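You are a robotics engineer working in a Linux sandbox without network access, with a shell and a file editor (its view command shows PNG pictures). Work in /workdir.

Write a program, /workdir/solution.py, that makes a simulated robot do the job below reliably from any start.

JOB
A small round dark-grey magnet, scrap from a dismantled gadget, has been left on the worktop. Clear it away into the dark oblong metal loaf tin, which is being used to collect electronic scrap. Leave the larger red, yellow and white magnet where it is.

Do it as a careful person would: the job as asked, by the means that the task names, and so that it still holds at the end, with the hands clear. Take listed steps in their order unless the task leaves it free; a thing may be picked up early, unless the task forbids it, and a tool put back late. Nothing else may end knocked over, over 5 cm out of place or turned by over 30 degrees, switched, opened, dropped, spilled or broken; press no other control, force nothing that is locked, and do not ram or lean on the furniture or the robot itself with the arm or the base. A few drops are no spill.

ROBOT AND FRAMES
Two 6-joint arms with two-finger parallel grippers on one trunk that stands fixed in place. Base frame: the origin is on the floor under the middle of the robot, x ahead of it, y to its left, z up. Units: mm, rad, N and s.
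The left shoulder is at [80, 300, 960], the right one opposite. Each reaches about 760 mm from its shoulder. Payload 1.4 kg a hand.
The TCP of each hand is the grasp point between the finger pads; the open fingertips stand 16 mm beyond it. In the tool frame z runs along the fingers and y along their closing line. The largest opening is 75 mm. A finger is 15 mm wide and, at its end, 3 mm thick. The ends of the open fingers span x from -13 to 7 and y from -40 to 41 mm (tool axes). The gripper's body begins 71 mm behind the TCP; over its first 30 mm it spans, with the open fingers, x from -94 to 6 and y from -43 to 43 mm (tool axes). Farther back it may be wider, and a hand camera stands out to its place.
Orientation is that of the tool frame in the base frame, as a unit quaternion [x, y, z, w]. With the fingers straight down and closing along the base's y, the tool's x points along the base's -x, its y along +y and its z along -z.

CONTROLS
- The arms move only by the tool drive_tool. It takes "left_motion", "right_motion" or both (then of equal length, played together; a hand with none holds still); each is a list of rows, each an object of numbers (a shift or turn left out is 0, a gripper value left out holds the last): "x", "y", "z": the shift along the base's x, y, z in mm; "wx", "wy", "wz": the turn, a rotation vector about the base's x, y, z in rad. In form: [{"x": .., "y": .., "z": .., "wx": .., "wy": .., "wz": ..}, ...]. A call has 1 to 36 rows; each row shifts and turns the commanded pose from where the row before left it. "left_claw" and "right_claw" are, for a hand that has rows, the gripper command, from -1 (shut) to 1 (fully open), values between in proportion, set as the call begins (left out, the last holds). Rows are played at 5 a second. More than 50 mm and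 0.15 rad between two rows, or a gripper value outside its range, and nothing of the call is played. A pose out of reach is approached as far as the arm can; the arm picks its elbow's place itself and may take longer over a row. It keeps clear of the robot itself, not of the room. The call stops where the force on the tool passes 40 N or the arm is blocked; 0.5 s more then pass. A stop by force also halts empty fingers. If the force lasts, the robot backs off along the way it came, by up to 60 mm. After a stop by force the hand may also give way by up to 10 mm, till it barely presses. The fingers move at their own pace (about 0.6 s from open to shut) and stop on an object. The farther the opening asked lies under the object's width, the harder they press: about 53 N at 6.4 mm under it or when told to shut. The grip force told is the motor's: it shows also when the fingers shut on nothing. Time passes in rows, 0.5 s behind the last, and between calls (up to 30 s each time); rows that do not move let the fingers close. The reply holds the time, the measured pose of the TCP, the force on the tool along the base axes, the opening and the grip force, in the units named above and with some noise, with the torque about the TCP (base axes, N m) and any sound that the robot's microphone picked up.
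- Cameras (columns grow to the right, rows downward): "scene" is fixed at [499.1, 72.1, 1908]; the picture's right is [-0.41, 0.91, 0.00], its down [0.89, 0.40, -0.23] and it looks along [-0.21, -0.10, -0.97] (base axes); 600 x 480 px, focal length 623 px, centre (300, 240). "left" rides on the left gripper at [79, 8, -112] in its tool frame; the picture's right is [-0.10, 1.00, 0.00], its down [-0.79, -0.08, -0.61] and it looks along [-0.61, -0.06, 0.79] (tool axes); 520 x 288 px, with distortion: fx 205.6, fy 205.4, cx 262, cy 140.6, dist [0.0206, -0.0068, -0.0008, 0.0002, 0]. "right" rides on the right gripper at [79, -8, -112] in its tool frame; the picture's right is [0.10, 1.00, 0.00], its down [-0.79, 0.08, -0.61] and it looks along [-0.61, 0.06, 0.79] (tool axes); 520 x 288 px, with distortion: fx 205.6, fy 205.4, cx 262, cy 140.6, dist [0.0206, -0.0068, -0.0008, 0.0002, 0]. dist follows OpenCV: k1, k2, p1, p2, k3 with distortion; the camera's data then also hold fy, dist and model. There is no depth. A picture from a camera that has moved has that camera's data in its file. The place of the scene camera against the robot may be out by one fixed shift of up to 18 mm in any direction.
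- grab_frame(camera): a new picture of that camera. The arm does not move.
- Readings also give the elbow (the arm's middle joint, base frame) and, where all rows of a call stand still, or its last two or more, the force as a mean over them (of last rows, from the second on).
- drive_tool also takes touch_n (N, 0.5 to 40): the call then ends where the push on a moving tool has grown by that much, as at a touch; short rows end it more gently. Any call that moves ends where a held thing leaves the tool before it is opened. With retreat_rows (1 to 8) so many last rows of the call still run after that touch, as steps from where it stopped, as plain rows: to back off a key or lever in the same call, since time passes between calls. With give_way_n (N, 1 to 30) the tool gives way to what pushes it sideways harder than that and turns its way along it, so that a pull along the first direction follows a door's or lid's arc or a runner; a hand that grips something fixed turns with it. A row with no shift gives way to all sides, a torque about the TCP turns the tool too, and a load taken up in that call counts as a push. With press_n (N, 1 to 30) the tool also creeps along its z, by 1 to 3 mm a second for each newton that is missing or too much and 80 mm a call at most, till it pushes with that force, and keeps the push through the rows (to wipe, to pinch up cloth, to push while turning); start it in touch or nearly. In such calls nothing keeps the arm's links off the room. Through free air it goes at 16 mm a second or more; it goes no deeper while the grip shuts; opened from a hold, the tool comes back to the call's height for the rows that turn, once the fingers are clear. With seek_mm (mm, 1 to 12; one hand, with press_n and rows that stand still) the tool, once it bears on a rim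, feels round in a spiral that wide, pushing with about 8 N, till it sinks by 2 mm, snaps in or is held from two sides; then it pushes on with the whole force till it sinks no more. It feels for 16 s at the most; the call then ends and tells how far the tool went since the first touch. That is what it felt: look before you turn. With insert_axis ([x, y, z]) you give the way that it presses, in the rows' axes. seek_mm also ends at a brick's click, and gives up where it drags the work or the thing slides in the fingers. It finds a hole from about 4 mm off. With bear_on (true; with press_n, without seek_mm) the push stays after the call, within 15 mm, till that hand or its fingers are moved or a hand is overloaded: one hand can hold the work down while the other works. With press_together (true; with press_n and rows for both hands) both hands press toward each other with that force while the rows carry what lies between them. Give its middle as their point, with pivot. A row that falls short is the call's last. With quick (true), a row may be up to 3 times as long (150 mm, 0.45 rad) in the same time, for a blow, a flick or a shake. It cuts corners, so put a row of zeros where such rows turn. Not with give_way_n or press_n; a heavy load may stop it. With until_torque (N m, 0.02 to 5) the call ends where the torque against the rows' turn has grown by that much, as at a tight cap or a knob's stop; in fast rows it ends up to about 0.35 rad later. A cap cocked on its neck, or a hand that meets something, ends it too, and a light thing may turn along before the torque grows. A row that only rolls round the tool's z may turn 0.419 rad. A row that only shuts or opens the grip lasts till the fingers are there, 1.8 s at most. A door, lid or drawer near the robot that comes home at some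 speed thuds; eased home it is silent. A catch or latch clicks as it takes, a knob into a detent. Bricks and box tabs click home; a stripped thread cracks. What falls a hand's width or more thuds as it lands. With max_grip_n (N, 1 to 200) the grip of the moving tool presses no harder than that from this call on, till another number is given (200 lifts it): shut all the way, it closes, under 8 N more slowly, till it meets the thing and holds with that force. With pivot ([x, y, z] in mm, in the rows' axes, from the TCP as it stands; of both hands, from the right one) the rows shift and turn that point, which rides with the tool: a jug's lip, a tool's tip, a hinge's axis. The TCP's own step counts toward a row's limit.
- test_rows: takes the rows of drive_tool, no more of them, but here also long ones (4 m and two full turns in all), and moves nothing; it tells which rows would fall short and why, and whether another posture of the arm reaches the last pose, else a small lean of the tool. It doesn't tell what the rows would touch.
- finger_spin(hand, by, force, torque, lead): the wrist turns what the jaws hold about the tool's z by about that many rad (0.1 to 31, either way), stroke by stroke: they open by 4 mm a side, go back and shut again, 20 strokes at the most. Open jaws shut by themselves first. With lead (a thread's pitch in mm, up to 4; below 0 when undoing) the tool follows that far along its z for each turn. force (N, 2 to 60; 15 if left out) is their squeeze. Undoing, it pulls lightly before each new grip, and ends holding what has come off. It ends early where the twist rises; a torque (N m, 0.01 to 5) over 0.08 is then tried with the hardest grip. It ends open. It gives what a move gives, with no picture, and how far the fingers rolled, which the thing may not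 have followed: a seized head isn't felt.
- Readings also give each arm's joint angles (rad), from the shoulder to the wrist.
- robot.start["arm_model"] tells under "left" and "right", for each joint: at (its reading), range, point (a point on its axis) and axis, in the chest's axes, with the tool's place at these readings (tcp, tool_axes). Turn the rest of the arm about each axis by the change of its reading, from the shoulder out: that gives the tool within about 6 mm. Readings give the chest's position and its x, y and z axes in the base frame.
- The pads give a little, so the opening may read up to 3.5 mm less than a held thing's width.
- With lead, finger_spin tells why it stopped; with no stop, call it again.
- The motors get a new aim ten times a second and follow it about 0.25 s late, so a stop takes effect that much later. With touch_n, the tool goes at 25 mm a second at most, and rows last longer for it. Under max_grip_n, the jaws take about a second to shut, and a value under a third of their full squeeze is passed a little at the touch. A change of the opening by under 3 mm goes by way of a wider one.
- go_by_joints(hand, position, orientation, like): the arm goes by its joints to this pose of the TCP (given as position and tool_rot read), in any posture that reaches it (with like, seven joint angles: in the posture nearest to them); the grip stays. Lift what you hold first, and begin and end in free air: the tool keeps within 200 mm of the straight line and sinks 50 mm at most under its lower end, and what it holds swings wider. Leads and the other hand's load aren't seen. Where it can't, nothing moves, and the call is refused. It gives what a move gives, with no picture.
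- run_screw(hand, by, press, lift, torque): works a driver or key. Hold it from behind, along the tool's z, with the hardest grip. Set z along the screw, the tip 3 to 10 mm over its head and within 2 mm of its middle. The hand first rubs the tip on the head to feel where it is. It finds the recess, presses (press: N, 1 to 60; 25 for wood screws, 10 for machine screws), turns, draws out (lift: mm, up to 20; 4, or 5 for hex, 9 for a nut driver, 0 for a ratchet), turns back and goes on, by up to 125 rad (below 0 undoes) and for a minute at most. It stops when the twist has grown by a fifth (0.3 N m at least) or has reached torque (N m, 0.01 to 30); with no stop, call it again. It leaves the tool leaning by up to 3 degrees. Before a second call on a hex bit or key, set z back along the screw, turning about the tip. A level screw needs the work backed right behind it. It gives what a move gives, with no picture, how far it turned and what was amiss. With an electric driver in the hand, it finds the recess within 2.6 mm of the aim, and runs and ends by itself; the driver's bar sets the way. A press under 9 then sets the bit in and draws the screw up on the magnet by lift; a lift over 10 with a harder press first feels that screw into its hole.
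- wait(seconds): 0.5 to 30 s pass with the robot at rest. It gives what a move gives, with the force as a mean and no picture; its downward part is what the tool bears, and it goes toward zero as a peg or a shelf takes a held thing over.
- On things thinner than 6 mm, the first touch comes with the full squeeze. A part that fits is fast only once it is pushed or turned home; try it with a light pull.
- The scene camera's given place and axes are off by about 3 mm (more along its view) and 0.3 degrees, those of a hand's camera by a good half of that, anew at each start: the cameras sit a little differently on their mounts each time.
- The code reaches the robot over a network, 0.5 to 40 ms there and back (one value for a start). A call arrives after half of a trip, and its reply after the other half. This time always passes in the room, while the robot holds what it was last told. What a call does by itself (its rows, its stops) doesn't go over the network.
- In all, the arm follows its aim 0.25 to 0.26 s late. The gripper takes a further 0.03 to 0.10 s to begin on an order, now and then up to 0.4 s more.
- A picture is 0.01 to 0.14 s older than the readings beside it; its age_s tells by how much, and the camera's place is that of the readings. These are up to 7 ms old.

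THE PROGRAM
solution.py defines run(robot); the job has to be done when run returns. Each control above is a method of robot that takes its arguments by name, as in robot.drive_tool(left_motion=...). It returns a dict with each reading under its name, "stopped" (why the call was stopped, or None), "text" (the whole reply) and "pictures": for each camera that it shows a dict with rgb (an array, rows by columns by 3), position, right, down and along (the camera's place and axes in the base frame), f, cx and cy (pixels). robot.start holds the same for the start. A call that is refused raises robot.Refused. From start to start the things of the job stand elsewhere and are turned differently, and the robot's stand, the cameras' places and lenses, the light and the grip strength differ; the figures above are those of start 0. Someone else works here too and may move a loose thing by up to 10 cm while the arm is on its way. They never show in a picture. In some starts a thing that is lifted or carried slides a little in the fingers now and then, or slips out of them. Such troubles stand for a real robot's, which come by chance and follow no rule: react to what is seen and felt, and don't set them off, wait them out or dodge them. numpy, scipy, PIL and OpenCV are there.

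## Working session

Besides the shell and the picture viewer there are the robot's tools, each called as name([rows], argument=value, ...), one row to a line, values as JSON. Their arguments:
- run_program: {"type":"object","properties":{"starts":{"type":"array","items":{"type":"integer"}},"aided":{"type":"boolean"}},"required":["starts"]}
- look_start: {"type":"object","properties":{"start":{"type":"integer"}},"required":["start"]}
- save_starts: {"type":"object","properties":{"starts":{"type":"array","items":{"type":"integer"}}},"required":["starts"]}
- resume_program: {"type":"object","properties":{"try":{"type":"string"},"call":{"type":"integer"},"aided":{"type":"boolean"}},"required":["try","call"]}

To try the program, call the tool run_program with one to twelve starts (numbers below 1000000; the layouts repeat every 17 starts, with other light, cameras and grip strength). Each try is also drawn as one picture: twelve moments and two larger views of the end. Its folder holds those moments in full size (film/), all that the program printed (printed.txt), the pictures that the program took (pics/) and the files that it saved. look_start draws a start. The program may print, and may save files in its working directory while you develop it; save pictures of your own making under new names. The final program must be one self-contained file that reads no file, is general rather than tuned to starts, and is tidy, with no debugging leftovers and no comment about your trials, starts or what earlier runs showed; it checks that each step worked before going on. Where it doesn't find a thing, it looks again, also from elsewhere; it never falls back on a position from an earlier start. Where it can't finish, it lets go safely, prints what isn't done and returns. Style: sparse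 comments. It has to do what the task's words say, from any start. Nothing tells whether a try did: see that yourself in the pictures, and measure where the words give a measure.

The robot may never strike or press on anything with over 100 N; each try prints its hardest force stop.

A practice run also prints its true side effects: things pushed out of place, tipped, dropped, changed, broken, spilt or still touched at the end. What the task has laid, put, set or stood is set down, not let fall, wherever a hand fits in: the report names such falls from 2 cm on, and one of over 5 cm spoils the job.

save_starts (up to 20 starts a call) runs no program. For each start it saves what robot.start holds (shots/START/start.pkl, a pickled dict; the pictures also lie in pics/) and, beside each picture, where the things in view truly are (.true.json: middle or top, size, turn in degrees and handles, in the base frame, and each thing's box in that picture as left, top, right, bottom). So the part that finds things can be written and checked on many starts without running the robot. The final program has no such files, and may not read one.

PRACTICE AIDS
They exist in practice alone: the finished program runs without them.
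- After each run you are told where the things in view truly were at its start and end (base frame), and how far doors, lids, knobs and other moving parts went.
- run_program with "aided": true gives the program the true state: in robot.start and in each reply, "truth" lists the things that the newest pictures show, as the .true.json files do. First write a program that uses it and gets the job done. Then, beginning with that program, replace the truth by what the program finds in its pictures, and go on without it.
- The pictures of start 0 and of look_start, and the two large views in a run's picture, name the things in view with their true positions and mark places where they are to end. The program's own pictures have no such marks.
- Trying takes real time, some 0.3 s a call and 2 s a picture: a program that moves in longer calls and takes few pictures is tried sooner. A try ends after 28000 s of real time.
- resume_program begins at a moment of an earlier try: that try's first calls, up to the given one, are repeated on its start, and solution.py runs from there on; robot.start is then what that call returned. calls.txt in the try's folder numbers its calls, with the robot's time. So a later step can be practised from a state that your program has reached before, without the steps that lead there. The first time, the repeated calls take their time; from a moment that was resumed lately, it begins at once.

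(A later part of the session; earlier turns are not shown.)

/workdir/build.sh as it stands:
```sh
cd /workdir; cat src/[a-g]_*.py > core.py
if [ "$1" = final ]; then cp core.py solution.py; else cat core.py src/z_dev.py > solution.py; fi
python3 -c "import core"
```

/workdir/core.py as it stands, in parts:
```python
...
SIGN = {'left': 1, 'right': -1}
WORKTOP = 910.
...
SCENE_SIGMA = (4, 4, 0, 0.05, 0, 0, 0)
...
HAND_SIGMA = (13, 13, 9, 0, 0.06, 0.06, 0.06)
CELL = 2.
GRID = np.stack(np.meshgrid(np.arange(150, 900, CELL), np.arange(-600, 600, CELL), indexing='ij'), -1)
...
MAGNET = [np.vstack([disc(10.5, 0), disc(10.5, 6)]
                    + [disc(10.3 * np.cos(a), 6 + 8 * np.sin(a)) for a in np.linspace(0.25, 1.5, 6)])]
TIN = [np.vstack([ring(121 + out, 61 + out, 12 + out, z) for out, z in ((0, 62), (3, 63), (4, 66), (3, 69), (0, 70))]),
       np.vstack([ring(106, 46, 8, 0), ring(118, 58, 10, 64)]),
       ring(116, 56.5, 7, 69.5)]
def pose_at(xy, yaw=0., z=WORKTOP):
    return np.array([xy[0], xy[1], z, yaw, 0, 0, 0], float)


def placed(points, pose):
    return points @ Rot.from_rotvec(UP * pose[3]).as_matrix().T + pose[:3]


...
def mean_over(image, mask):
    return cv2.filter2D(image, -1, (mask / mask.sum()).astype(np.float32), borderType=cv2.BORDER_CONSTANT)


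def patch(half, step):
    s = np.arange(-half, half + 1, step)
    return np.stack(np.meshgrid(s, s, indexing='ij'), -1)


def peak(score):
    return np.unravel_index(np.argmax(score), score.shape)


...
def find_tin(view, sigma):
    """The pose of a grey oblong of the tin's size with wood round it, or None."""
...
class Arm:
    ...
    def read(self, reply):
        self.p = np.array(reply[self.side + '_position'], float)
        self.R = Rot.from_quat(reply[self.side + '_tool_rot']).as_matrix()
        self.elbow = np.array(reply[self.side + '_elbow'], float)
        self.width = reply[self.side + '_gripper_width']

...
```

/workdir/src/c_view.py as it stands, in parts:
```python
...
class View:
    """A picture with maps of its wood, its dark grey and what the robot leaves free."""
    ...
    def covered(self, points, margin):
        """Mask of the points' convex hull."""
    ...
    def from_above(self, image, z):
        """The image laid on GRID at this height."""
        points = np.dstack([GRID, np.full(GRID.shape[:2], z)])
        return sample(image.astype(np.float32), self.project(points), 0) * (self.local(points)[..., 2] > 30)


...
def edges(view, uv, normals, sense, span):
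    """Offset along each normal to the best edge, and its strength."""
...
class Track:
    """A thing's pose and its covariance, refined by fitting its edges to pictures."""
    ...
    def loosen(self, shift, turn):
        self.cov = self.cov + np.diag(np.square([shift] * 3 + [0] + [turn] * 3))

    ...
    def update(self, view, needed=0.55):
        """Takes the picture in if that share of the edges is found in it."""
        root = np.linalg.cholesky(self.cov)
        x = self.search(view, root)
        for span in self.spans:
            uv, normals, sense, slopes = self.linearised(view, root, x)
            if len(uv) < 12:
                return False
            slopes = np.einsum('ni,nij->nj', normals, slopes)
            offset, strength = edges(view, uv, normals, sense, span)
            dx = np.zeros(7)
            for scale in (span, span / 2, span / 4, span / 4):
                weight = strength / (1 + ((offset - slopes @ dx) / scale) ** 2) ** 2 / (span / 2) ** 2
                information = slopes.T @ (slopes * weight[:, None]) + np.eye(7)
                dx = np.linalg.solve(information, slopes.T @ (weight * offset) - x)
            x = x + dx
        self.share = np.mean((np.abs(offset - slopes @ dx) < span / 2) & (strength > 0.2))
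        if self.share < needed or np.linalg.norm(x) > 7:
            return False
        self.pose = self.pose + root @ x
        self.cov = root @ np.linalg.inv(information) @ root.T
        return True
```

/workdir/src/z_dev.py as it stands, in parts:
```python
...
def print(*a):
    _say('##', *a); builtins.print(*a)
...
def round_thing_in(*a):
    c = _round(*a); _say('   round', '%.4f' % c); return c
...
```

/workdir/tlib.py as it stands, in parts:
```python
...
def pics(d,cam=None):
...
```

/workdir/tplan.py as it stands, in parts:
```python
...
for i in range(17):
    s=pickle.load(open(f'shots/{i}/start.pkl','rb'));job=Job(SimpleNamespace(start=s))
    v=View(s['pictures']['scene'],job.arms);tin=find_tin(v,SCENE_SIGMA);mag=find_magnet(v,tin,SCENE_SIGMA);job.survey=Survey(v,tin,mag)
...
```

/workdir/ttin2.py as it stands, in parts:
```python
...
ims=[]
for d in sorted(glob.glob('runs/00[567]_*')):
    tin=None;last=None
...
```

```bash
cd /workdir && cat tlib.py ttin3.py tscene.py; ls runs | tail -30; cat start0/pics/000_scene.true.json 2>/dev/null | head -50; ls shots/0 shots/0/pics
```

```text
import pickle,glob,json
import core
from core import *
np.set_printoptions(precision=1,suppress=True,linewidth=200)
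def pics(d,cam=None):
    L=pickle.load(open(d+'/log.pkl','rb'));out=[]
    for n,(k,c,r,x) in enumerate(L):
        if k=='pic' and (cam is None or (c=='scene')==(cam=='scene')):
            arms=[Arm(SimpleNamespace(start=x),s) for s in SIGN]
            for a in arms: a.holding=9<a.width<25
            car=next((a for a in arms if a.side==c),None)
            out.append(SimpleNamespace(n=n+1,cam=c,pic=r['pictures'][c],arms=arms,car=car,fits=x.get('fits',[]),view=lambda p=r['pictures'][c],a=arms,c=car:View(p,a,c),
               parked=all(abs(a.p[1])>400 and a.p[2]>1030 for a in arms)))
    return out
def draw(P):
    v=P.view();im=P.pic['rgb'][...,::-1].copy();im[v.free<.5]=im[v.free<.5]*0.7
    for kind,ok,pose in P.fits:
        pts,n,_=outline(v,TIN if kind=='tin' else MAGNET,pose,4)
        for uv in v.pixels(pts,pose): cv2.circle(im,tuple(np.round(uv).astype(int).tolist()),1,(0,255,0) if ok else (0,0,255),-1)
    cv2.putText(im,str(P.n),(5,20),0,0.6,(255,255,255),2)
    return im
def sheet(ims,cols,name='m0.png'):
    ims=list(ims)
    while len(ims)%cols: ims.append(ims[0]*0)
    cv2.imwrite(name,np.vstack([np.hstack(ims[i:i+cols]) for i in range(0,len(ims),cols)]))
from tlib import *
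import sys
ims=[]
for d in sys.argv[1:]:
    tin=None;T=None
    for P in pics('runs/'+d):
        if P.cam=='scene':
            for k,ok,pose in P.fits:
                if k=='tin' and ok: tin=pose;T=None
        elif P.fits and P.fits[0][0]=='tin':
            v=P.view()
            if T is None: T=Track(TIN,pose_at(tin,tin[3]),HAND_SIGMA);print('\n'+d,end=' ')
            else: T.loosen(1.5,0.015)
            ok=T.update(v)
            print('| %.2f'%T.share,(T.pose-tin)[:3].round().astype(int),np.degrees(T.pose[4:]),np.sqrt(np.diag(T.cov))[:3].max().round(1),end=' ')
            P.fits=[('tin',ok,T.pose)];ims.append(draw(P)[:200])
sheet(ims,4)
import pickle,json,glob,sys,time
exec(''.join(open(f'src/{n}.py').read() for n in ('a_head','b_shapes','c_view','d_find','f_arm')))
def shoulder(side): return np.array([60, 300 * SIGN[side], 960.])
np.set_printoptions(precision=1,suppress=True,linewidth=200)
ims=[]
def one(name,pic,reply,truth):
    arms=[Arm(SimpleNamespace(start=reply),s) for s in SIGN]
    t0=time.time();v=View(pic,arms)
    tin=find_tin(v,[5,5,0,.05,0,0,0])
    if tin is None: print(name,'NO TIN');return
    mag=find_magnet(v,tin,[3,3,0,0,0,0,0]);sv=Survey(v,tin,mag)
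    m=[o for o in truth if o['name']=='fridge magnet' and o['size'][0]<30][0]['centre'];t=[o for o in truth if o['name']=='loaf tin'][0]
    et=tin[:2]-t['centre'][:2]
    print(name,'tin',et,round((np.degrees(tin[3])-t['yaw']+90)%180-90,1),'mag',None if mag is None else (mag[:2]-m[:2],mag[:2]-m[:2]-et),'round %.4f'%round_thing_in(v,tin),round(time.time()-t0,2))
    im=np.dstack([v.from_above(v.rgb[...,c],910) for c in(2,1,0)]).astype(np.uint8)
    im[v.from_above(v.free,910)<.5]//=2;im[sv.things,2]=255;im[(sv.inset>0)&(sv.inset<5)]=(0,255,0)
    ims.append(im[::-1,::-1][::1,::1])
    return sv
if __name__=='__main__':
    for d in sorted(glob.glob('shots/*'),key=lambda d:int(d[6:])):
        if int(d[6:])<int(sys.argv[1]): continue
        s=pickle.load(open(d+'/start.pkl','rb'));one(d,s['pictures']['scene'],s,json.load(open(d+'/pics/000_scene.true.json'))['things'])
    while len(ims)%3: ims.append(ims[0]*0)
    cv2.imwrite('m0.png',np.vstack([np.hstack(ims[i:i+3]) for i in range(0,len(ims),3)]))
    for d in ['003_start0','003_start1','004_start2','004_start3','004_start5','004_start8']:
        L=pickle.load(open(f'runs/{d}/log.pkl','rb'));sv=None
        for t,s,r in L:
            if 'scene' in r.get('pictures',{}):
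                last=r['arm']
                if t in('first','end'):
                    k=one(d+t,r['pictures']['scene'],last,r['truth']);sv=sv or k
                print('   changed',t,sv.changed(View(r['pictures']['scene'],[])))
002_start1
003_start0
003_start1
003_start13
004_start10
004_start14
004_start16
004_start2
004_start3
004_start5
004_start7
004_start8
005_start13
005_start14
005_start7
006_start0
006_start1
006_start10
006_start15
006_start16
006_start2
006_start3
006_start4
006_start5
006_start6
006_start8
006_start9
007_start0
007_start15
007_start6
shots/0:
pics
start.pkl

shots/0/pics:
000_left.json
000_left.png
000_left.true.json
000_right.json
000_right.png
000_right.true.json
000_scene.json
000_scene.png
000_scene.true.json
```

View /workdir/start0/pics/000_scene.png

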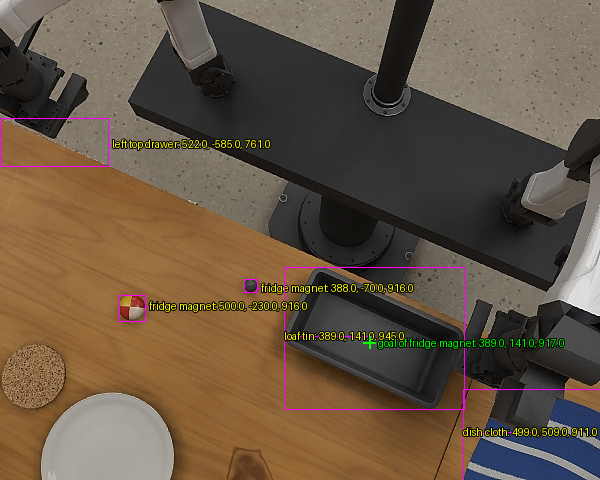

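```bash
cd /workdir && cat > tscene2.py <<'EOF'
from tlib import *
import time,sys
def cands(view,tin,sigma=SCENE_SIGMA,thr=0.6):
    free = view.free * ~view.covered(placed(np.vstack(TIN), tin), 1)
    grey, wood = (view.from_above(m * free, WORKTOP + 7) for m in (view.grey, view.wood))
    r = np.linalg.norm(patch(26, CELL), axis=-1)
    score = mean_over(grey - wood, r < 9) + mean_over(wood - 2 * grey, (r > 16) & (r < 26))
    g=mean_over(grey, r < 9)
    score[g < 0.4] = 0
    out=[]
    for _ in range(4):
        if score.max() < thr: break
        k=peak(score);xy = GRID[k]
        track = Track(MAGNET, pose_at(xy), sigma);track.share=0
        ok=track.update(view)
        out.append((track.pose[:2],round(float(score[k]),2),round(float(g[k]),2),round(float(track.share),2)))
        score[np.linalg.norm(GRID - xy, axis=-1) < 30] = 0
    return out
_u=Track.update
def u(self,*a):
    self.share=0;r=_u(self,*a);core.SH=self.share;return r
Track.update=u
if __name__=='__main__':
  for i in range(17):
    d=f'shots/{i}';s=pickle.load(open(d+'/start.pkl','rb'));truth=json.load(open(d+'/pics/000_scene.true.json'))['things']
    arms=[Arm(SimpleNamespace(start=s),x) for x in SIGN];v=View(s['pictures']['scene'],arms)
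    m=[o for o in truth if o['name']=='fridge magnet' and o['size'][0]<30][0]['centre'];t=[o for o in truth if o['name']=='loaf tin'][0]
    tin=find_tin(v,SCENE_SIGMA);sh=core.SH
    if tin is None: print(i,'NO TIN',sh);continue
    et=tin[:2]-t['centre'][:2]
    print(i,'tin',et,round((np.degrees(tin[3])-t['yaw']+90)%180-90,1),'%.2f'%sh,'mag',[(c[0]-m[:2]-et,*c[1:]) for c in cands(v,tin)],'round %.3f'%round_thing_in(v,tin))
  for d in sorted(glob.glob('runs/00[567]_*')):
    P=[p for p in pics(d,'scene') if p.parked]
    for p in P[:1]+P[-1:]:
        v=p.view();tin=find_tin(v,SCENE_SIGMA);sh=core.SH
        if tin is None: print(d,p.n,'NO TIN',sh);continue
        print(d[5:],p.n,'tin',tin[:2],'%.2f'%sh,'mag',cands(v,tin),'round %.3f'%round_thing_in(v,tin))
EOF
sh build.sh; python3 tscene2.py 2>&1 | sed 's/array//g'
```

```text
0 tin [-6.  -0.8] -0.4 0.98 mag [(([0. , 1.9]), 1.91, 0.97, 1.0)] round 0.001
1 tin [-5.6  1.4] 0.3 0.92 mag [(([-2.3,  2.9]), 1.94, 0.95, 1.0), (([179.6, 350.6]), 0.8, 0.78, 0.48), (([ 95.6, 382.6]), 0.72, 0.71, 0.53), (([-418.4,  400.6]), 0.7, 1.0, 0.2)] round 0.001
2 tin [1.4 1.5] 0.5 1.00 mag [(([-0.1,  1.4]), 1.98, 0.99, 1.0), (([187.6, 377.5]), 0.81, 0.86, 0.43), (([103.6, 409.5]), 0.77, 0.78, 0.47), (([111.6, 361.5]), 0.72, 0.66, 0.43)] round 0.001
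3 tin [3.6 2.3] 0.5 0.78 mag [(([-0.3,  2. ]), 1.92, 0.95, 1.0), (([231.4, 195.7]), 0.82, 0.93, 0.47), (([149.4, 227.7]), 0.78, 0.88, 0.45), (([157.4, 181.7]), 0.72, 0.74, 0.48)] round 0.001
4 tin [-14.6  -9. ] 0.3 0.68 mag [(([0.3, 5.1]), 1.87, 0.93, 1.0), (([  67.5, -399.7]), 1.26, 0.84, 0.59), (([162.6, 285. ]), 0.8, 0.85, 0.55), (([ 80.6, 317. ]), 0.76, 0.8, 0.45)] round 0.001
5 tin [-0.5 -7. ] 0.4 0.98 mag [(([0.1, 2.5]), 1.89, 0.95, 1.0), (([164.5, 327. ]), 0.82, 0.96, 0.41), (([ 82.5, 357. ]), 0.79, 0.93, 0.42), (([ 90.5, 313. ]), 0.72, 0.8, 0.45)] round 0.000
6 tin [-3.7 -4.2] 0.4 0.83 mag [(([0.9, 1.5]), 1.96, 0.98, 1.0), (([-265.3, -212.8]), 0.87, 1.0, 0.31), (([196.7, 405.2]), 0.82, 0.92, 0.5), (([278.6, 374.8]), 0.79, 0.93, 0.56)] round 0.001
7 tin [-4.8 -2.7] -0.4 1.00 mag [(([0.2, 0.8]), 1.97, 0.99, 1.0), (([348.8, 313.7]), 0.82, 0.76, 0.42), (([262.8, 347.7]), 0.77, 0.71, 0.44), (([-65.2, -82.3]), 0.75, 0.54, 0.27)] round 0.002
8 tin [-3.2  1.7] 0.1 0.98 mag [(([1.4, 0.9]), 1.93, 0.97, 1.0), (([298.7, 349.5]), 0.79, 0.83, 0.64), (([215.2, 380.3]), 0.75, 0.79, 0.46), (([223.2, 332.3]), 0.71, 0.65, 0.54)] round 0.003
9 tin [-7.2 -6.6] 0.3 1.00 mag [(([-1.2,  2.1]), 1.96, 0.99, 1.0), (([ 182.5, -321.9]), 1.35, 0.77, 0.6), (([208.9, 346.8]), 1.0, 0.74, 0.57)] round 0.003
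10 tin [-1.8 -1.2] 0.2 0.97 mag [(([-2.6,  2.9]), 1.79, 0.91, 1.0), (([147.8, 257.2]), 0.79, 0.82, 0.45), (([227.8, 227.2]), 0.75, 0.83, 0.41), (([155.8, 213.2]), 0.7, 0.64, 0.52)] round 0.004
11 tin [-0.4 -2.8] 0.5 0.95 mag [(([0.1, 2.1]), 1.95, 0.98, 1.0), (([185.4, 200.8]), 0.82, 0.87, 0.41), (([101.4, 230.8]), 0.77, 0.82, 0.53), (([109.4, 184.8]), 0.72, 0.69, 0.48)] round 0.002
12 tin [ 0.2 -7. ] -0.3 0.95 mag [(([-0.8,  1.1]), 1.9, 0.94, 1.0), (([  44.5, -311.2]), 1.34, 0.84, 0.74), (([146.8, 375. ]), 0.8, 0.79, 0.5), (([ 62.8, 407. ]), 0.72, 0.76, 0.5)] round 0.004
13 tin [-0.8 -0.6] -0.3 0.89 mag [(([-0.3,  0.7]), 1.97, 0.98, 1.0), (([188.8, 193.6]), 0.82, 0.96, 0.42), (([104.8, 225.6]), 0.81, 0.93, 0.5), (([180.8, 239.6]), 0.7, 0.78, 0.48)] round 0.001
14 tin [-2.2 -0.8] 0.3 0.87 mag [(([-1.7,  2.3]), 1.88, 0.95, 1.0), (([132.2, 225.8]), 0.84, 0.92, 0.48), (([ 48.2, 255.8]), 0.79, 0.87, 0.48), (([ 56.2, 209.8]), 0.72, 0.71, 0.48)] round 0.001
15 tin [-2.2 -4.6] 0.1 0.81 mag [(([-1.5,  2.3]), 1.98, 0.99, 1.0), (([191. , 307.8]), 0.82, 0.87, 0.61), (([107.2, 339.6]), 0.76, 0.8, 0.54), (([115.2, 291.6]), 0.71, 0.69, 0.46)] round 0.004
16 tin [-6.5  3.8] -1.0 1.00 mag [(([-2.6,  0.3]), 1.71, 0.87, 1.0), (([  31.9, -485.4]), 1.46, 0.84, 0.77), (([-341.7,  632.4]), 0.84, 0.95, 0.73), (([133.5, 196.2]), 0.79, 0.92, 0.45)] round 0.002
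005_start13 5 tin [549.2 109.4] 0.88 mag [(([562.9,   9.2]), 1.97, 0.98, 1.0), (([752., 202.]), 0.83, 0.96, 0.45), (([668., 234.]), 0.82, 0.94, 0.47), (([744., 248.]), 0.7, 0.79, 0.55)] round 0.001
005_start13 86 tin [547.7 109.6] 0.87 mag [(([752., 202.]), 0.82, 0.97, 0.48), (([668., 234.]), 0.81, 0.93, 0.47), (([744., 248.]), 0.69, 0.78, 0.52)] round 0.038
005_start14 5 tin [462.9 158. ] 0.79 mag [(([626.1, -75.5]), 1.88, 0.95, 1.0), (([760., 148.]), 0.83, 0.92, 0.48), (([676., 178.]), 0.8, 0.88, 0.48), (([684., 132.]), 0.73, 0.72, 0.48)] round 0.000
005_start14 51 tin [463.1 157.7] 0.81 mag [(([760., 148.]), 0.83, 0.93, 0.48), (([676., 178.]), 0.79, 0.87, 0.45), (([684., 132.]), 0.73, 0.72, 0.48), (([752., 192.]), 0.66, 0.69, 0.41)] round 0.030
005_start7 5 tin [588.2  32.3] 1.00 mag [(([ 455.4, -120.8]), 1.97, 0.99, 1.0), (([804., 192.]), 0.81, 0.77, 0.42), (([718., 226.]), 0.77, 0.72, 0.44), (([ 388., -200.]), 0.77, 0.49, 0.3)] round 0.003
005_start7 50 tin [588.4  32.8] 1.00 mag [(([804., 192.]), 0.81, 0.77, 0.42), (([ 388., -200.]), 0.77, 0.49, 0.3), (([718., 226.]), 0.76, 0.72, 0.44), (([726., 178.]), 0.71, 0.6, 0.44)] round 0.031
006_start0 3 tin [383.1 138.7] 0.96 mag [(([382. , -68.9]), 1.9, 0.96, 1.0)] round 0.001
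006_start0 50 tin [380.6 137.9] 0.98 mag [] round 0.065
006_start1 7 tin [469.4 153.2] 0.94 mag [(([ 574. , -149.7]), 1.94, 0.95, 1.0), (([756., 198.]), 0.81, 0.8, 0.48), (([ 330., -372.]), 0.75, 0.44, 0.5), (([672., 230.]), 0.71, 0.72, 0.5)] round 0.001
006_start1 58 tin [469.6 153. ] 0.95 mag [(([756., 198.]), 0.8, 0.79, 0.48), (([ 330., -372.]), 0.74, 0.44, 0.44), (([674.1, 231. ]), 0.69, 0.71, 0.57), (([158., 382.]), 0.68, 1.0, 0.23)] round 0.039
006_start10 3 tin [398.2 236.9] 0.97 mag [(([473.6,  23.8]), 1.8, 0.91, 1.0), (([624., 278.]), 0.78, 0.83, 0.48), (([704., 248.]), 0.72, 0.82, 0.45), (([630., 234.]), 0.7, 0.63, 0.45)] round 0.002
006_start10 49 tin [397.8 236.8] 0.97 mag [(([624., 280.]), 0.78, 0.81, 0.48), (([704., 248.]), 0.74, 0.84, 0.45), (([632., 234.]), 0.7, 0.66, 0.48)] round 0.051
006_start15 7 tin [512.8 172.4] 0.81 mag [(([ 615.3, -103.4]), 1.98, 0.99, 1.0), (([807.8, 202.2]), 0.82, 0.88, 0.64), (([724., 234.]), 0.76, 0.81, 0.54), (([730., 186.]), 0.71, 0.65, 0.43)] round 0.002
006_start15 108 tin [492.2  87.9] 0.81 mag [(([807.8, 202.2]), 0.81, 0.87, 0.64), (([724., 234.]), 0.77, 0.81, 0.54), (([732., 186.]), 0.7, 0.68, 0.43), (([800., 248.]), 0.67, 0.63, 0.52)] round 0.036
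006_start16 7 tin [459.8  68.7] 1.00 mag [(([617.9, -47.8]), 1.71, 0.87, 1.0), (([ 652.4, -533.3]), 1.46, 0.85, 0.77), (([754., 148.]), 0.8, 0.93, 0.5), (([ 322., -418.]), 0.78, 0.58, 0.44)] round 0.001
006_start16 64 tin [459.7  68.6] 1.00 mag [(([ 652.4, -533.6]), 1.46, 0.84, 0.73), (([754., 148.]), 0.81, 0.94, 0.45), (([ 322., -418.]), 0.75, 0.58, 0.33), (([674., 178.]), 0.75, 0.92, 0.43)] round 0.034
006_start2 7 tin [533.6 104.5] 1.00 mag [(([ 622.4, -172.2]), 1.98, 0.99, 1.0), (([810., 202.]), 0.82, 0.85, 0.43), (([726., 236.]), 0.77, 0.79, 0.43), (([ 394., -210.]), 0.76, 0.46, 0.39)] round 0.001
006_start2 55 tin [533.4 104.2] 1.00 mag [(([810., 202.]), 0.82, 0.85, 0.43), (([726., 236.]), 0.77, 0.79, 0.43), (([ 396., -210.]), 0.77, 0.5, 0.35), (([734., 188.]), 0.73, 0.67, 0.4)] round 0.031
006_start3 7 tin [488.5 128.8] 0.79 mag [(([532.3, -47.8]), 1.92, 0.96, 1.0), (([ 340., -404.]), 0.94, 0.63, 0.53), (([764., 146.]), 0.83, 0.95, 0.47), (([682., 178.]), 0.79, 0.9, 0.48)] round 0.001
006_start3 61 tin [488.6 128.5] 0.78 mag [(([ 340., -404.]), 0.94, 0.63, 0.53), (([764., 146.]), 0.82, 0.94, 0.43), (([682., 178.]), 0.78, 0.89, 0.45), (([690., 132.]), 0.73, 0.77, 0.48)] round 0.033
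006_start4 7 tin [538.5 202.2] 0.76 mag [(([631.7, -85.8]), 1.86, 0.93, 1.0), (([ 699.4, -490.1]), 1.28, 0.85, 0.59), (([374., 500.]), 0.89, 0.58, 0.0), (([794., 194.]), 0.8, 0.86, 0.5)] round 0.001
006_start4 100 tin [538.3 202.6] 0.76 mag [(([ 699.3, -489.8]), 1.28, 0.86, 0.63), (([372., 502.]), 1.15, 0.85, 0.35), (([794., 194.]), 0.8, 0.86, 0.5), (([712., 226.]), 0.76, 0.81, 0.45)] round 0.026
006_start5 7 tin [458.5 167. ] 0.98 mag [(([ 591.6, -134.5]), 1.89, 0.95, 1.0), (([756., 190.]), 0.82, 0.97, 0.41), (([672., 220.]), 0.8, 0.91, 0.42), (([682., 176.]), 0.72, 0.81, 0.48)] round 0.000
006_start5 54 tin [458.9 166.5] 0.98 mag [(([756., 190.]), 0.82, 0.96, 0.41), (([674., 222.]), 0.79, 0.92, 0.45), (([680., 176.]), 0.72, 0.77, 0.45), (([ 344., -202.]), 0.69, 0.42, 0.37)] round 0.070
006_start6 7 tin [510.2 -36.2] 0.84 mag [(([ 470.2, -173.7]), 1.97, 0.98, 1.0), (([666., 230.]), 0.82, 0.94, 0.5), (([748., 198.]), 0.79, 0.93, 0.38), (([674., 184.]), 0.75, 0.79, 0.48)] round 0.001
006_start6 56 tin [509.3 -37.3] 0.83 mag [(([666., 230.]), 0.82, 0.93, 0.5), (([748., 198.]), 0.79, 0.94, 0.38), (([674., 184.]), 0.75, 0.8, 0.45)] round 0.034
006_start8 3 tin [570.8  16.7] 0.98 mag [(([ 410.2, -197.4]), 1.93, 0.97, 1.0), (([707.2, 150.7]), 0.8, 0.86, 0.57), (([624., 182.]), 0.78, 0.82, 0.5), (([632., 136.]), 0.72, 0.7, 0.5)] round 0.004
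006_start8 50 tin [570.8  16.7] 0.98 mag [(([707.6, 151.3]), 0.82, 0.86, 0.64), (([624., 182.]), 0.78, 0.83, 0.46), (([632., 136.]), 0.71, 0.7, 0.46), (([698., 196.]), 0.67, 0.65, 0.43)] round 0.030
006_start9 7 tin [504.8  83.4] 1.00 mag [(([ 512.6, -123.5]), 1.96, 0.99, 1.0), (([ 696.4, -447.6]), 1.38, 0.8, 0.57), (([722.7, 221.1]), 1.0, 0.74, 0.57)] round 0.002
006_start9 64 tin [504.8  83.1] 1.00 mag [(([ 696.3, -447.5]), 1.37, 0.8, 0.6), (([722.8, 221.2]), 1.01, 0.75, 0.57)] round 0.020
007_start0 3 tin [383.1 138.7] 0.97 mag [(([382. , -68.9]), 1.91, 0.97, 1.0)] round 0.001
007_start0 100 tin [383.2 138.4] 0.98 mag [] round 0.065
007_start15 7 tin [512.8 172.4] 0.81 mag [(([ 615.3, -103.4]), 1.98, 0.99, 1.0), (([807.8, 202.2]), 0.82, 0.88, 0.64), (([724., 234.]), 0.76, 0.81, 0.54), (([730., 186.]), 0.71, 0.65, 0.43)] round 0.002
007_start15 95 tin [512.3 172.6] 0.80 mag [(([807.8, 202.2]), 0.82, 0.88, 0.61), (([724., 234.]), 0.75, 0.8, 0.54), (([732., 186.]), 0.71, 0.69, 0.43), (([800., 248.]), 0.67, 0.62, 0.52)] round 0.026
007_start6 7 tin [510.2 -36.2] 0.84 mag [(([ 470.2, -173.7]), 1.97, 0.98, 1.0), (([666., 230.]), 0.83, 0.94, 0.5), (([748., 198.]), 0.79, 0.93, 0.38), (([674., 184.]), 0.75, 0.79, 0.48)] round 0.001
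007_start6 67 tin [504.5  33.7] 0.91 mag [(([666., 230.]), 0.82, 0.94, 0.5), (([748., 198.]), 0.79, 0.94, 0.44), (([674., 184.]), 0.76, 0.81, 0.48)] round 0.030
```

```bash
cd /workdir && cat > ttin4.py <<'EOF'
from tlib import *
import sys
for d in sorted(glob.glob('runs/00[567]_*')):
    tin=None;T=None;line=d[5:]
    for P in pics(d):
        if P.cam=='scene':
            for k,ok,pose in P.fits:
                if k=='tin' and ok: tin=pose;T=None
        elif P.fits and P.fits[0][0]=='tin':
            v=P.view()
            if T is None: T=Track(TIN,pose_at(tin,tin[3]),HAND_SIGMA);line+=' ||'
            else: T.loosen(1.5,0.015)
            T.share=0;ok=T.update(v)
            line+=' %.2f'%T.share+str((T.pose-tin)[:3].round().astype(int))+'%.1f'%np.degrees(T.pose[5])
    print(line)
EOF
python3 ttin4.py > t_a.txt &
python3 - <<'EOF'
import re
s=open('/workdir/src/c_view.py').read()
s=s.replace("""            offset, strength = edges(view, uv, normals, sense, span)
            dx = np.zeros(7)
""","""            offset, strength = edges(view, uv, normals, sense, span)
            strength[sense < 0] *= 0.15
            dx = np.zeros(7)
""").replace("self.share = np.mean((np.abs(offset - slopes @ dx) < span / 2) & (strength > 0.2))","self.share = np.mean((np.abs(offset - slopes @ dx) < span / 2) & (strength > 0.2), where=sense >= 0)")
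open('/workdir/src/c_view.py','w').write(s)
EOF
sleep 3; sh build.sh; python3 ttin4.py > t_b.txt; wait; paste -d'\n' t_a.txt t_b.txt | sed 's/  */ /g; s/\[ /[/g' | cut -c1-230
```

```text
005_start13 || 0.71[3 1 0]-0.6 0.81[3 0 0]-0.6 0.69[2 0 -1]-0.3 0.53[2 0 -1]-0.3
005_start13 || 0.86[3 2 -1]-0.4 0.85[3 0 -1]-0.4 0.88[2 0 -1]-0.3 0.75[3 0 -1]-0.2
005_start14 || 0.81[6 -1 0]-2.6 0.63[7 -3 -2]-2.6 0.69[6 -3 -2]-2.8 0.64[7 -3 -3]-2.6
005_start14 || 0.76[6 -2 1]-2.7 0.83[4 -3 -3]-1.6 0.51[4 -3 -3]-1.6 0.68[7 -3 -4]-1.1
005_start7 || 0.82[12 5 2]-2.2 0.55[12 5 2]-2.2 0.64[12 6 -1]-0.6 0.61[12 6 -2]-2.0
005_start7 || 0.79[11 4 2]-2.0 0.86[9 5 -1]-0.6 0.80[11 5 -1]-0.4 0.78[12 7 -3]-0.2
006_start0 || 0.63[4 7 1]-1.7 0.58[6 6 2]-1.8 0.52[6 6 2]-1.8 0.55[7 7 3]-3.2
006_start0 || 0.78[4 7 1]-1.7 0.72[5 6 2]-1.9 0.68[4 7 3]-2.0 0.79[4 8 3]-2.4
006_start1 || 0.61[1 5 8]-1.3 0.65[2 6 8]-2.2 0.76[2 6 8]-2.5 0.76[2 6 8]-2.6
006_start1 || 0.91[1 3 6]-1.4 0.82[1 3 7]-1.6 0.79[2 3 7]-2.0 0.81[2 3 8]-2.0
006_start10 || 0.79[7 -4 -1]0.7 0.90[7 -5 -1]0.7 0.74[8 -4 -2]0.5 0.61[7 -6 -3]0.7
006_start10 || 0.95[7 -4 -1]0.7 0.92[7 -5 -1]0.6 0.89[8 -4 -2]0.5 0.87[7 -4 -3]0.3
006_start15 || 0.63[1 20 12]3.1 0.67[3 18 13]3.2 0.67[2 18 13]3.2 0.61[2 18 13]2.4
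006_start15 || 0.89[-2 22 12]3.3 0.88[-1 20 14]3.4 0.90[-1 20 14]3.3 0.78[0 20 13]3.7
006_start16 || 0.70[9 -14 -2]-1.8 0.69[10 -15 -2]-2.3 0.62[11 -13 -2]-2.4 0.57[11 -12 -2]-2.7
006_start16 || 0.91[9 -14 -3]-1.9 0.85[10 -15 -2]-2.2 0.79[12 -14 -3]-2.4 0.85[11 -13 -2]-2.6
006_start2 || 0.70[6 -4 5]-1.9 0.59[5 -4 4]-2.0 0.55[4 -3 3]-2.0 0.56[3 -3 4]-2.0
006_start2 || 0.87[3 -3 2]-0.2 0.76[3 -3 2]-0.6 0.78[2 -3 2]-0.9 0.75[1 -3 3]-1.2
006_start3 || 0.63[0 6 5]-0.3 0.65[-2 5 5]0.7 0.55[-2 5 5]0.7 0.56[1 5 5]0.5
006_start3 || 0.81[-3 8 4]0.7 0.82[-2 6 5]0.8 0.79[-2 6 5]0.9 0.73[-4 7 5]0.8
006_start4 || 0.72[21 10 0]0.7 0.67[20 9 -2]0.6 0.64[19 8 -1]0.5 0.59[21 7 -1]-1.3
006_start4 || 0.91[20 10 -1]1.2 0.84[20 9 -2]0.7 0.83[19 8 -1]0.5 0.78[19 7 -1]0.6
006_start5 || 0.60[9 -5 1]-2.2 0.63[9 -5 -3]-3.8 0.64[10 -5 -4]-3.7 0.72[10 -5 -5]-4.2
006_start5 || 0.85[5 -7 -2]-1.2 0.71[6 -6 -6]-1.4 0.74[9 -6 -6]-1.6 0.79[9 -5 -6]-1.6
006_start6 || 0.69[-1 9 4]0.2 0.76[-1 9 3]-0.2 0.68[-1 9 3]-0.1 0.66[-1 8 3]0.3
006_start6 || 0.86[1 6 4]-0.0 0.79[0 8 4]-0.3 0.71[-1 9 2]-0.4 0.86[-2 8 3]-0.3
006_start8 || 0.63[-1 3 0]-2.1 0.75[-1 2 0]-2.1 0.73[-2 3 0]-1.9 0.68[-2 1 1]-1.8
006_start8 || 0.89[-1 0 0]-2.1 0.72[-1 0 0]-2.0 0.75[-1 1 1]-2.3 0.87[-2 1 1]-1.9
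006_start9 || 0.68[11 3 -2]-1.8 0.60[11 2 -4]-1.3 0.61[11 2 -5]-1.2 0.56[11 2 -4]-1.7
006_start9 || 0.89[8 4 -4]-0.3 0.81[8 3 -4]-0.6 0.84[8 3 -5]-0.7 0.74[9 3 -4]-0.6
007_start0 || 0.63[4 7 0]-1.7 0.56[6 6 2]-1.9 || 0.67[6 6 -2]-1.9 0.57[7 5 0]-1.7 || 0.64[5 7 0]-1.6 || 0.65[5 6 -1]-1.9 0.58[7 5 0]-1.8 0.45[7 5 0]-1.8 0.44[7 5 0]-1.8
007_start0 || 0.77[4 7 1]-1.7 0.72[5 6 2]-1.9 || 0.85[6 6 -2]-1.9 0.73[6 5 1]-1.8 || 0.80[4 8 1]-1.7 || 0.82[5 6 -1]-1.9 0.72[6 5 1]-1.8 0.70[6 6 2]-1.8 0.80[4 7 3]-2.4
007_start15 || 0.71[10 2 4]-0.8 0.61[7 3 2]0.3 0.61[8 3 1]-0.4 0.60[7 2 1]-0.7
007_start15 || 0.89[6 3 2]0.9 0.90[6 4 2]0.6 0.87[6 5 2]0.4 0.81[7 2 0]0.8
007_start6 || 0.71[-1 11 6]-0.3 0.70[-1 11 5]-0.5 0.60[-1 10 4]0.1 0.66[-1 10 5]0.1
007_start6 || 0.85[1 9 5]-0.3 0.73[0 9 5]-0.6 0.65[0 9 4]-0.8 0.84[-1 9 5]-0.8
```

```bash
cd /workdir && cat > tmag3.py <<'EOF'
from tlib import *
import sys
rng=np.random.default_rng(0);neg=[]
for d in sorted(glob.glob('runs/00[567]_*')):
    T=None;line=d[5:];mag=None
    for P in pics(d):
        if P.cam=='scene':
            for k,ok,pose in P.fits:
                if k=='mag' and ok: mag=pose;T=None
        elif P.fits and P.fits[0][0]=='mag':
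            v=P.view()
            if T is None:
                T=Track(MAGNET,pose_at(mag),HAND_SIGMA);line+=' ||'
                for _ in range(8):
                    a=rng.uniform(0,7);N=Track(MAGNET,pose_at(mag[:2]+rng.uniform(70,100)*np.array([np.cos(a),np.sin(a)])),HAND_SIGMA);N.share=0
                    ok=N.update(v);
                    if ok: neg.append((d[5:],round(N.share,2),(N.pose-mag)[:3].round()))
            else: T.loosen(1.5,0.012)
            T.share=0;ok=T.update(v)
            line+=' %.2f'%T.share+str((T.pose-P.fits[0][2])[:3].round().astype(int))
    print(line)
print(neg)
EOF
python3 tmag3.py | sed 's/  */ /g; s/\[ /[/g; s/array//g; s/np.float64//g' | cut -c1-1500
```

```text
005_start13 || 0.84[0 0 0] 1.00[0 0 0] 0.93[0 0 0] 0.79[0 -1 0] 0.71[0 0 0] 0.81[-1 -2 1] || 1.00[0 0 0] 1.00[0 1 0] 1.00[0 0 0] 1.00[0 0 0] 1.00[0 0 0] 1.00[0 0 0]
005_start14 || 1.00[0 0 0] 1.00[0 0 0] 1.00[0 0 0] 1.00[0 0 0] 1.00[0 0 0] 1.00[0 0 0]
005_start7 || 1.00[0 0 0] 1.00[-1 -1 0] 1.00[0 0 0] 1.00[0 0 0] 1.00[0 0 0] 1.00[0 0 0]
006_start0 || 1.00[0 0 0] 1.00[0 0 0] 1.00[0 1 0] 1.00[0 0 0] 1.00[0 0 0] 1.00[0 0 0]
006_start1 || 1.00[0 0 0] 1.00[0 0 0] 1.00[0 0 0] 1.00[0 0 0] 1.00[0 0 0] 1.00[0 0 0]
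006_start10 || 1.00[0 0 0] 1.00[-1 -1 0] 1.00[0 0 0] 1.00[0 0 0] 1.00[0 0 0] 1.00[0 0 0]
006_start15 || 1.00[0 0 0] 1.00[0 1 0] 1.00[0 0 0] 1.00[0 0 0] 1.00[0 0 0] 1.00[0 0 0] || 0.87[2 -2 -3] 1.00[2 -1 -1] 0.98[0 0 -1] 0.83[0 0 0] 0.98[0 0 0] 0.92[0 0 0]
006_start16 || 1.00[0 0 0] 1.00[0 0 0] 1.00[0 0 0] 1.00[0 0 0] 1.00[0 0 0] 1.00[0 0 0]
006_start2 || 1.00[0 0 0] 1.00[0 0 0] 1.00[0 0 0] 1.00[0 0 0] 1.00[0 0 0] 0.71[0 0 0]
006_start3 || 1.00[0 0 0] 1.00[0 0 0] 1.00[0 0 0] 1.00[0 0 0] 1.00[0 0 0] 1.00[0 0 0] || 0.35[1 -5 -5]
006_start4 || 1.00[0 0 0] 1.00[0 0 0] 1.00[0 0 0] 1.00[0 0 0] 1.00[0 0 0] 1.00[0 0 0] || 1.00[0 0 0] 1.00[0 0 0] 1.00[1 1 0] 1.00[0 0 0] 1.00[0 0 0] 1.00[0 0 0]
006_start5 || 1.00[0 0 0] 1.00[0 0 0] 1.00[0 0 0] 1.00[0 0 0] 1.00[0 0 0] 1.00[0 0 0]
006_start6 || 1.00[0 0 0] 1.00[0 1 0] 1.00[0 0 0] 0.95[0 0 0] 0.87[0 1 0] 0.95[0 0 0]
006_start8 || 1.00[0 0 0] 1.00[0 0 0] 1.00[0 0 0] 1.00[0 0 0] 1.00[0 0 0] 1.00[0 0 0]
006_start9 || 1.00[0 0 0] 1.00[0 0 0] 1.00[0 0 0] 1.00[0 0 0] 1.00[0 0 0] 1.00[0 0 0]
007_start0 || 1.00[0 0 0] 1.00[0 0 0] 1.00[0 1 0] 1.00[0 0 0] 1.00[0 0 0] 1.00[0 0 0] || 1.00[0 0 0] 1.00[0 0 0] 1.00[0 1 0] 1.00[0 1 0] 1.00[0 0 0] 1.00[0 0 0]
007_start15 || 1.00[0 0 0] 1.00[0 0 0] 1.00[0 0 0] 1.00[0 0 0] 1.00[0 0 0] 1.00[0 0 0] || 1.00[0 0 0] 1.00[0 0 0] 1.00[0 0 0] 1.00[0 0 0] 1.00[0 0 0] 1.00[0 0 0]
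007_start6 || 1.00[0 0 0] 1.00[0 0 0] || 1.00[0 -2 -2] 1.00[0 0 0] 1.00[0 1 0] 1.00[0 0 0] 1.00[0 0 0] 1.00[0 0 0]
[('005_start13', (0.79), ([40., 22., -9.])), ('005_start13', (0.84), ([25., -18., -4.])), ('005_start13', (0.9), ([31., -8., -4.])), ('005_start13', (0.76), ([9., -36., -1.])), ('005_start13', (1.0), ([-10., 19., 2.])), ('005_start14', (0.59), ([-68., 77., 33.])), ('005_start7', (0.91), ([34., -5., -3.])), ('005_start7', (0.72), ([-14., 21., 0.])), ('005_start7', (1.0), ([6., 24., -2.])), ('005_start7', (0.97), ([-18., 9., -2.])), ('006_start0', (1.0), ([-17., 22., 4.])), ('006_start0', (0.82), ([-23., 1., 4.])), ('006_start1', (0.62), ([-55., -61., 8.])), ('006_start10', (1.0), ([-20., -9., -3.])), ('006_start10', (0.87), ([-6., 22., -2.])), ('006_start10', (0.75), ([-29., -0., -1.])), ('006_start15', (0.67), ([32., 52., -6.])), ('006_start15', (0.84), ([27., -5., 8.])), ('006_start15', (0.79), ([-5., 56., -5.])), ('006_start15', (0.84), ([29., -3., 7.])), ('006_start15', (0.68), ([40., 38., -5.])), ('006_start15', (0.84), ([28., 4., 7.])), ('006_start16', (1.0), ([35., -10., -4.])), ('006_start2', (1.0), ([23., -29., -1.])), ('006_start3', (1.0), ([29., -6., 4.])), ('006_start3', (1.0), ([11., -24., 5.])), ('006_start4', (0.65), ([77., 41., -4.])), ('006_start4', (0.56), ([62., 43., -4.])), ('006_start4', (1.0), ([33., 27., 1.])), ('006_start4', (1.0), ([20., 38., -1.])), ('006_start5', (0.73), ([-34., 8., -6.])), ('006_start6', (0.87), ([41., -2., 0.])), ('006_start6', (0.73), ([38., -91., 8.])), ('006_start6', (1.0), ([30., -27., 3.])), ('006_start6', (1.0), ([29., -26., 
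```

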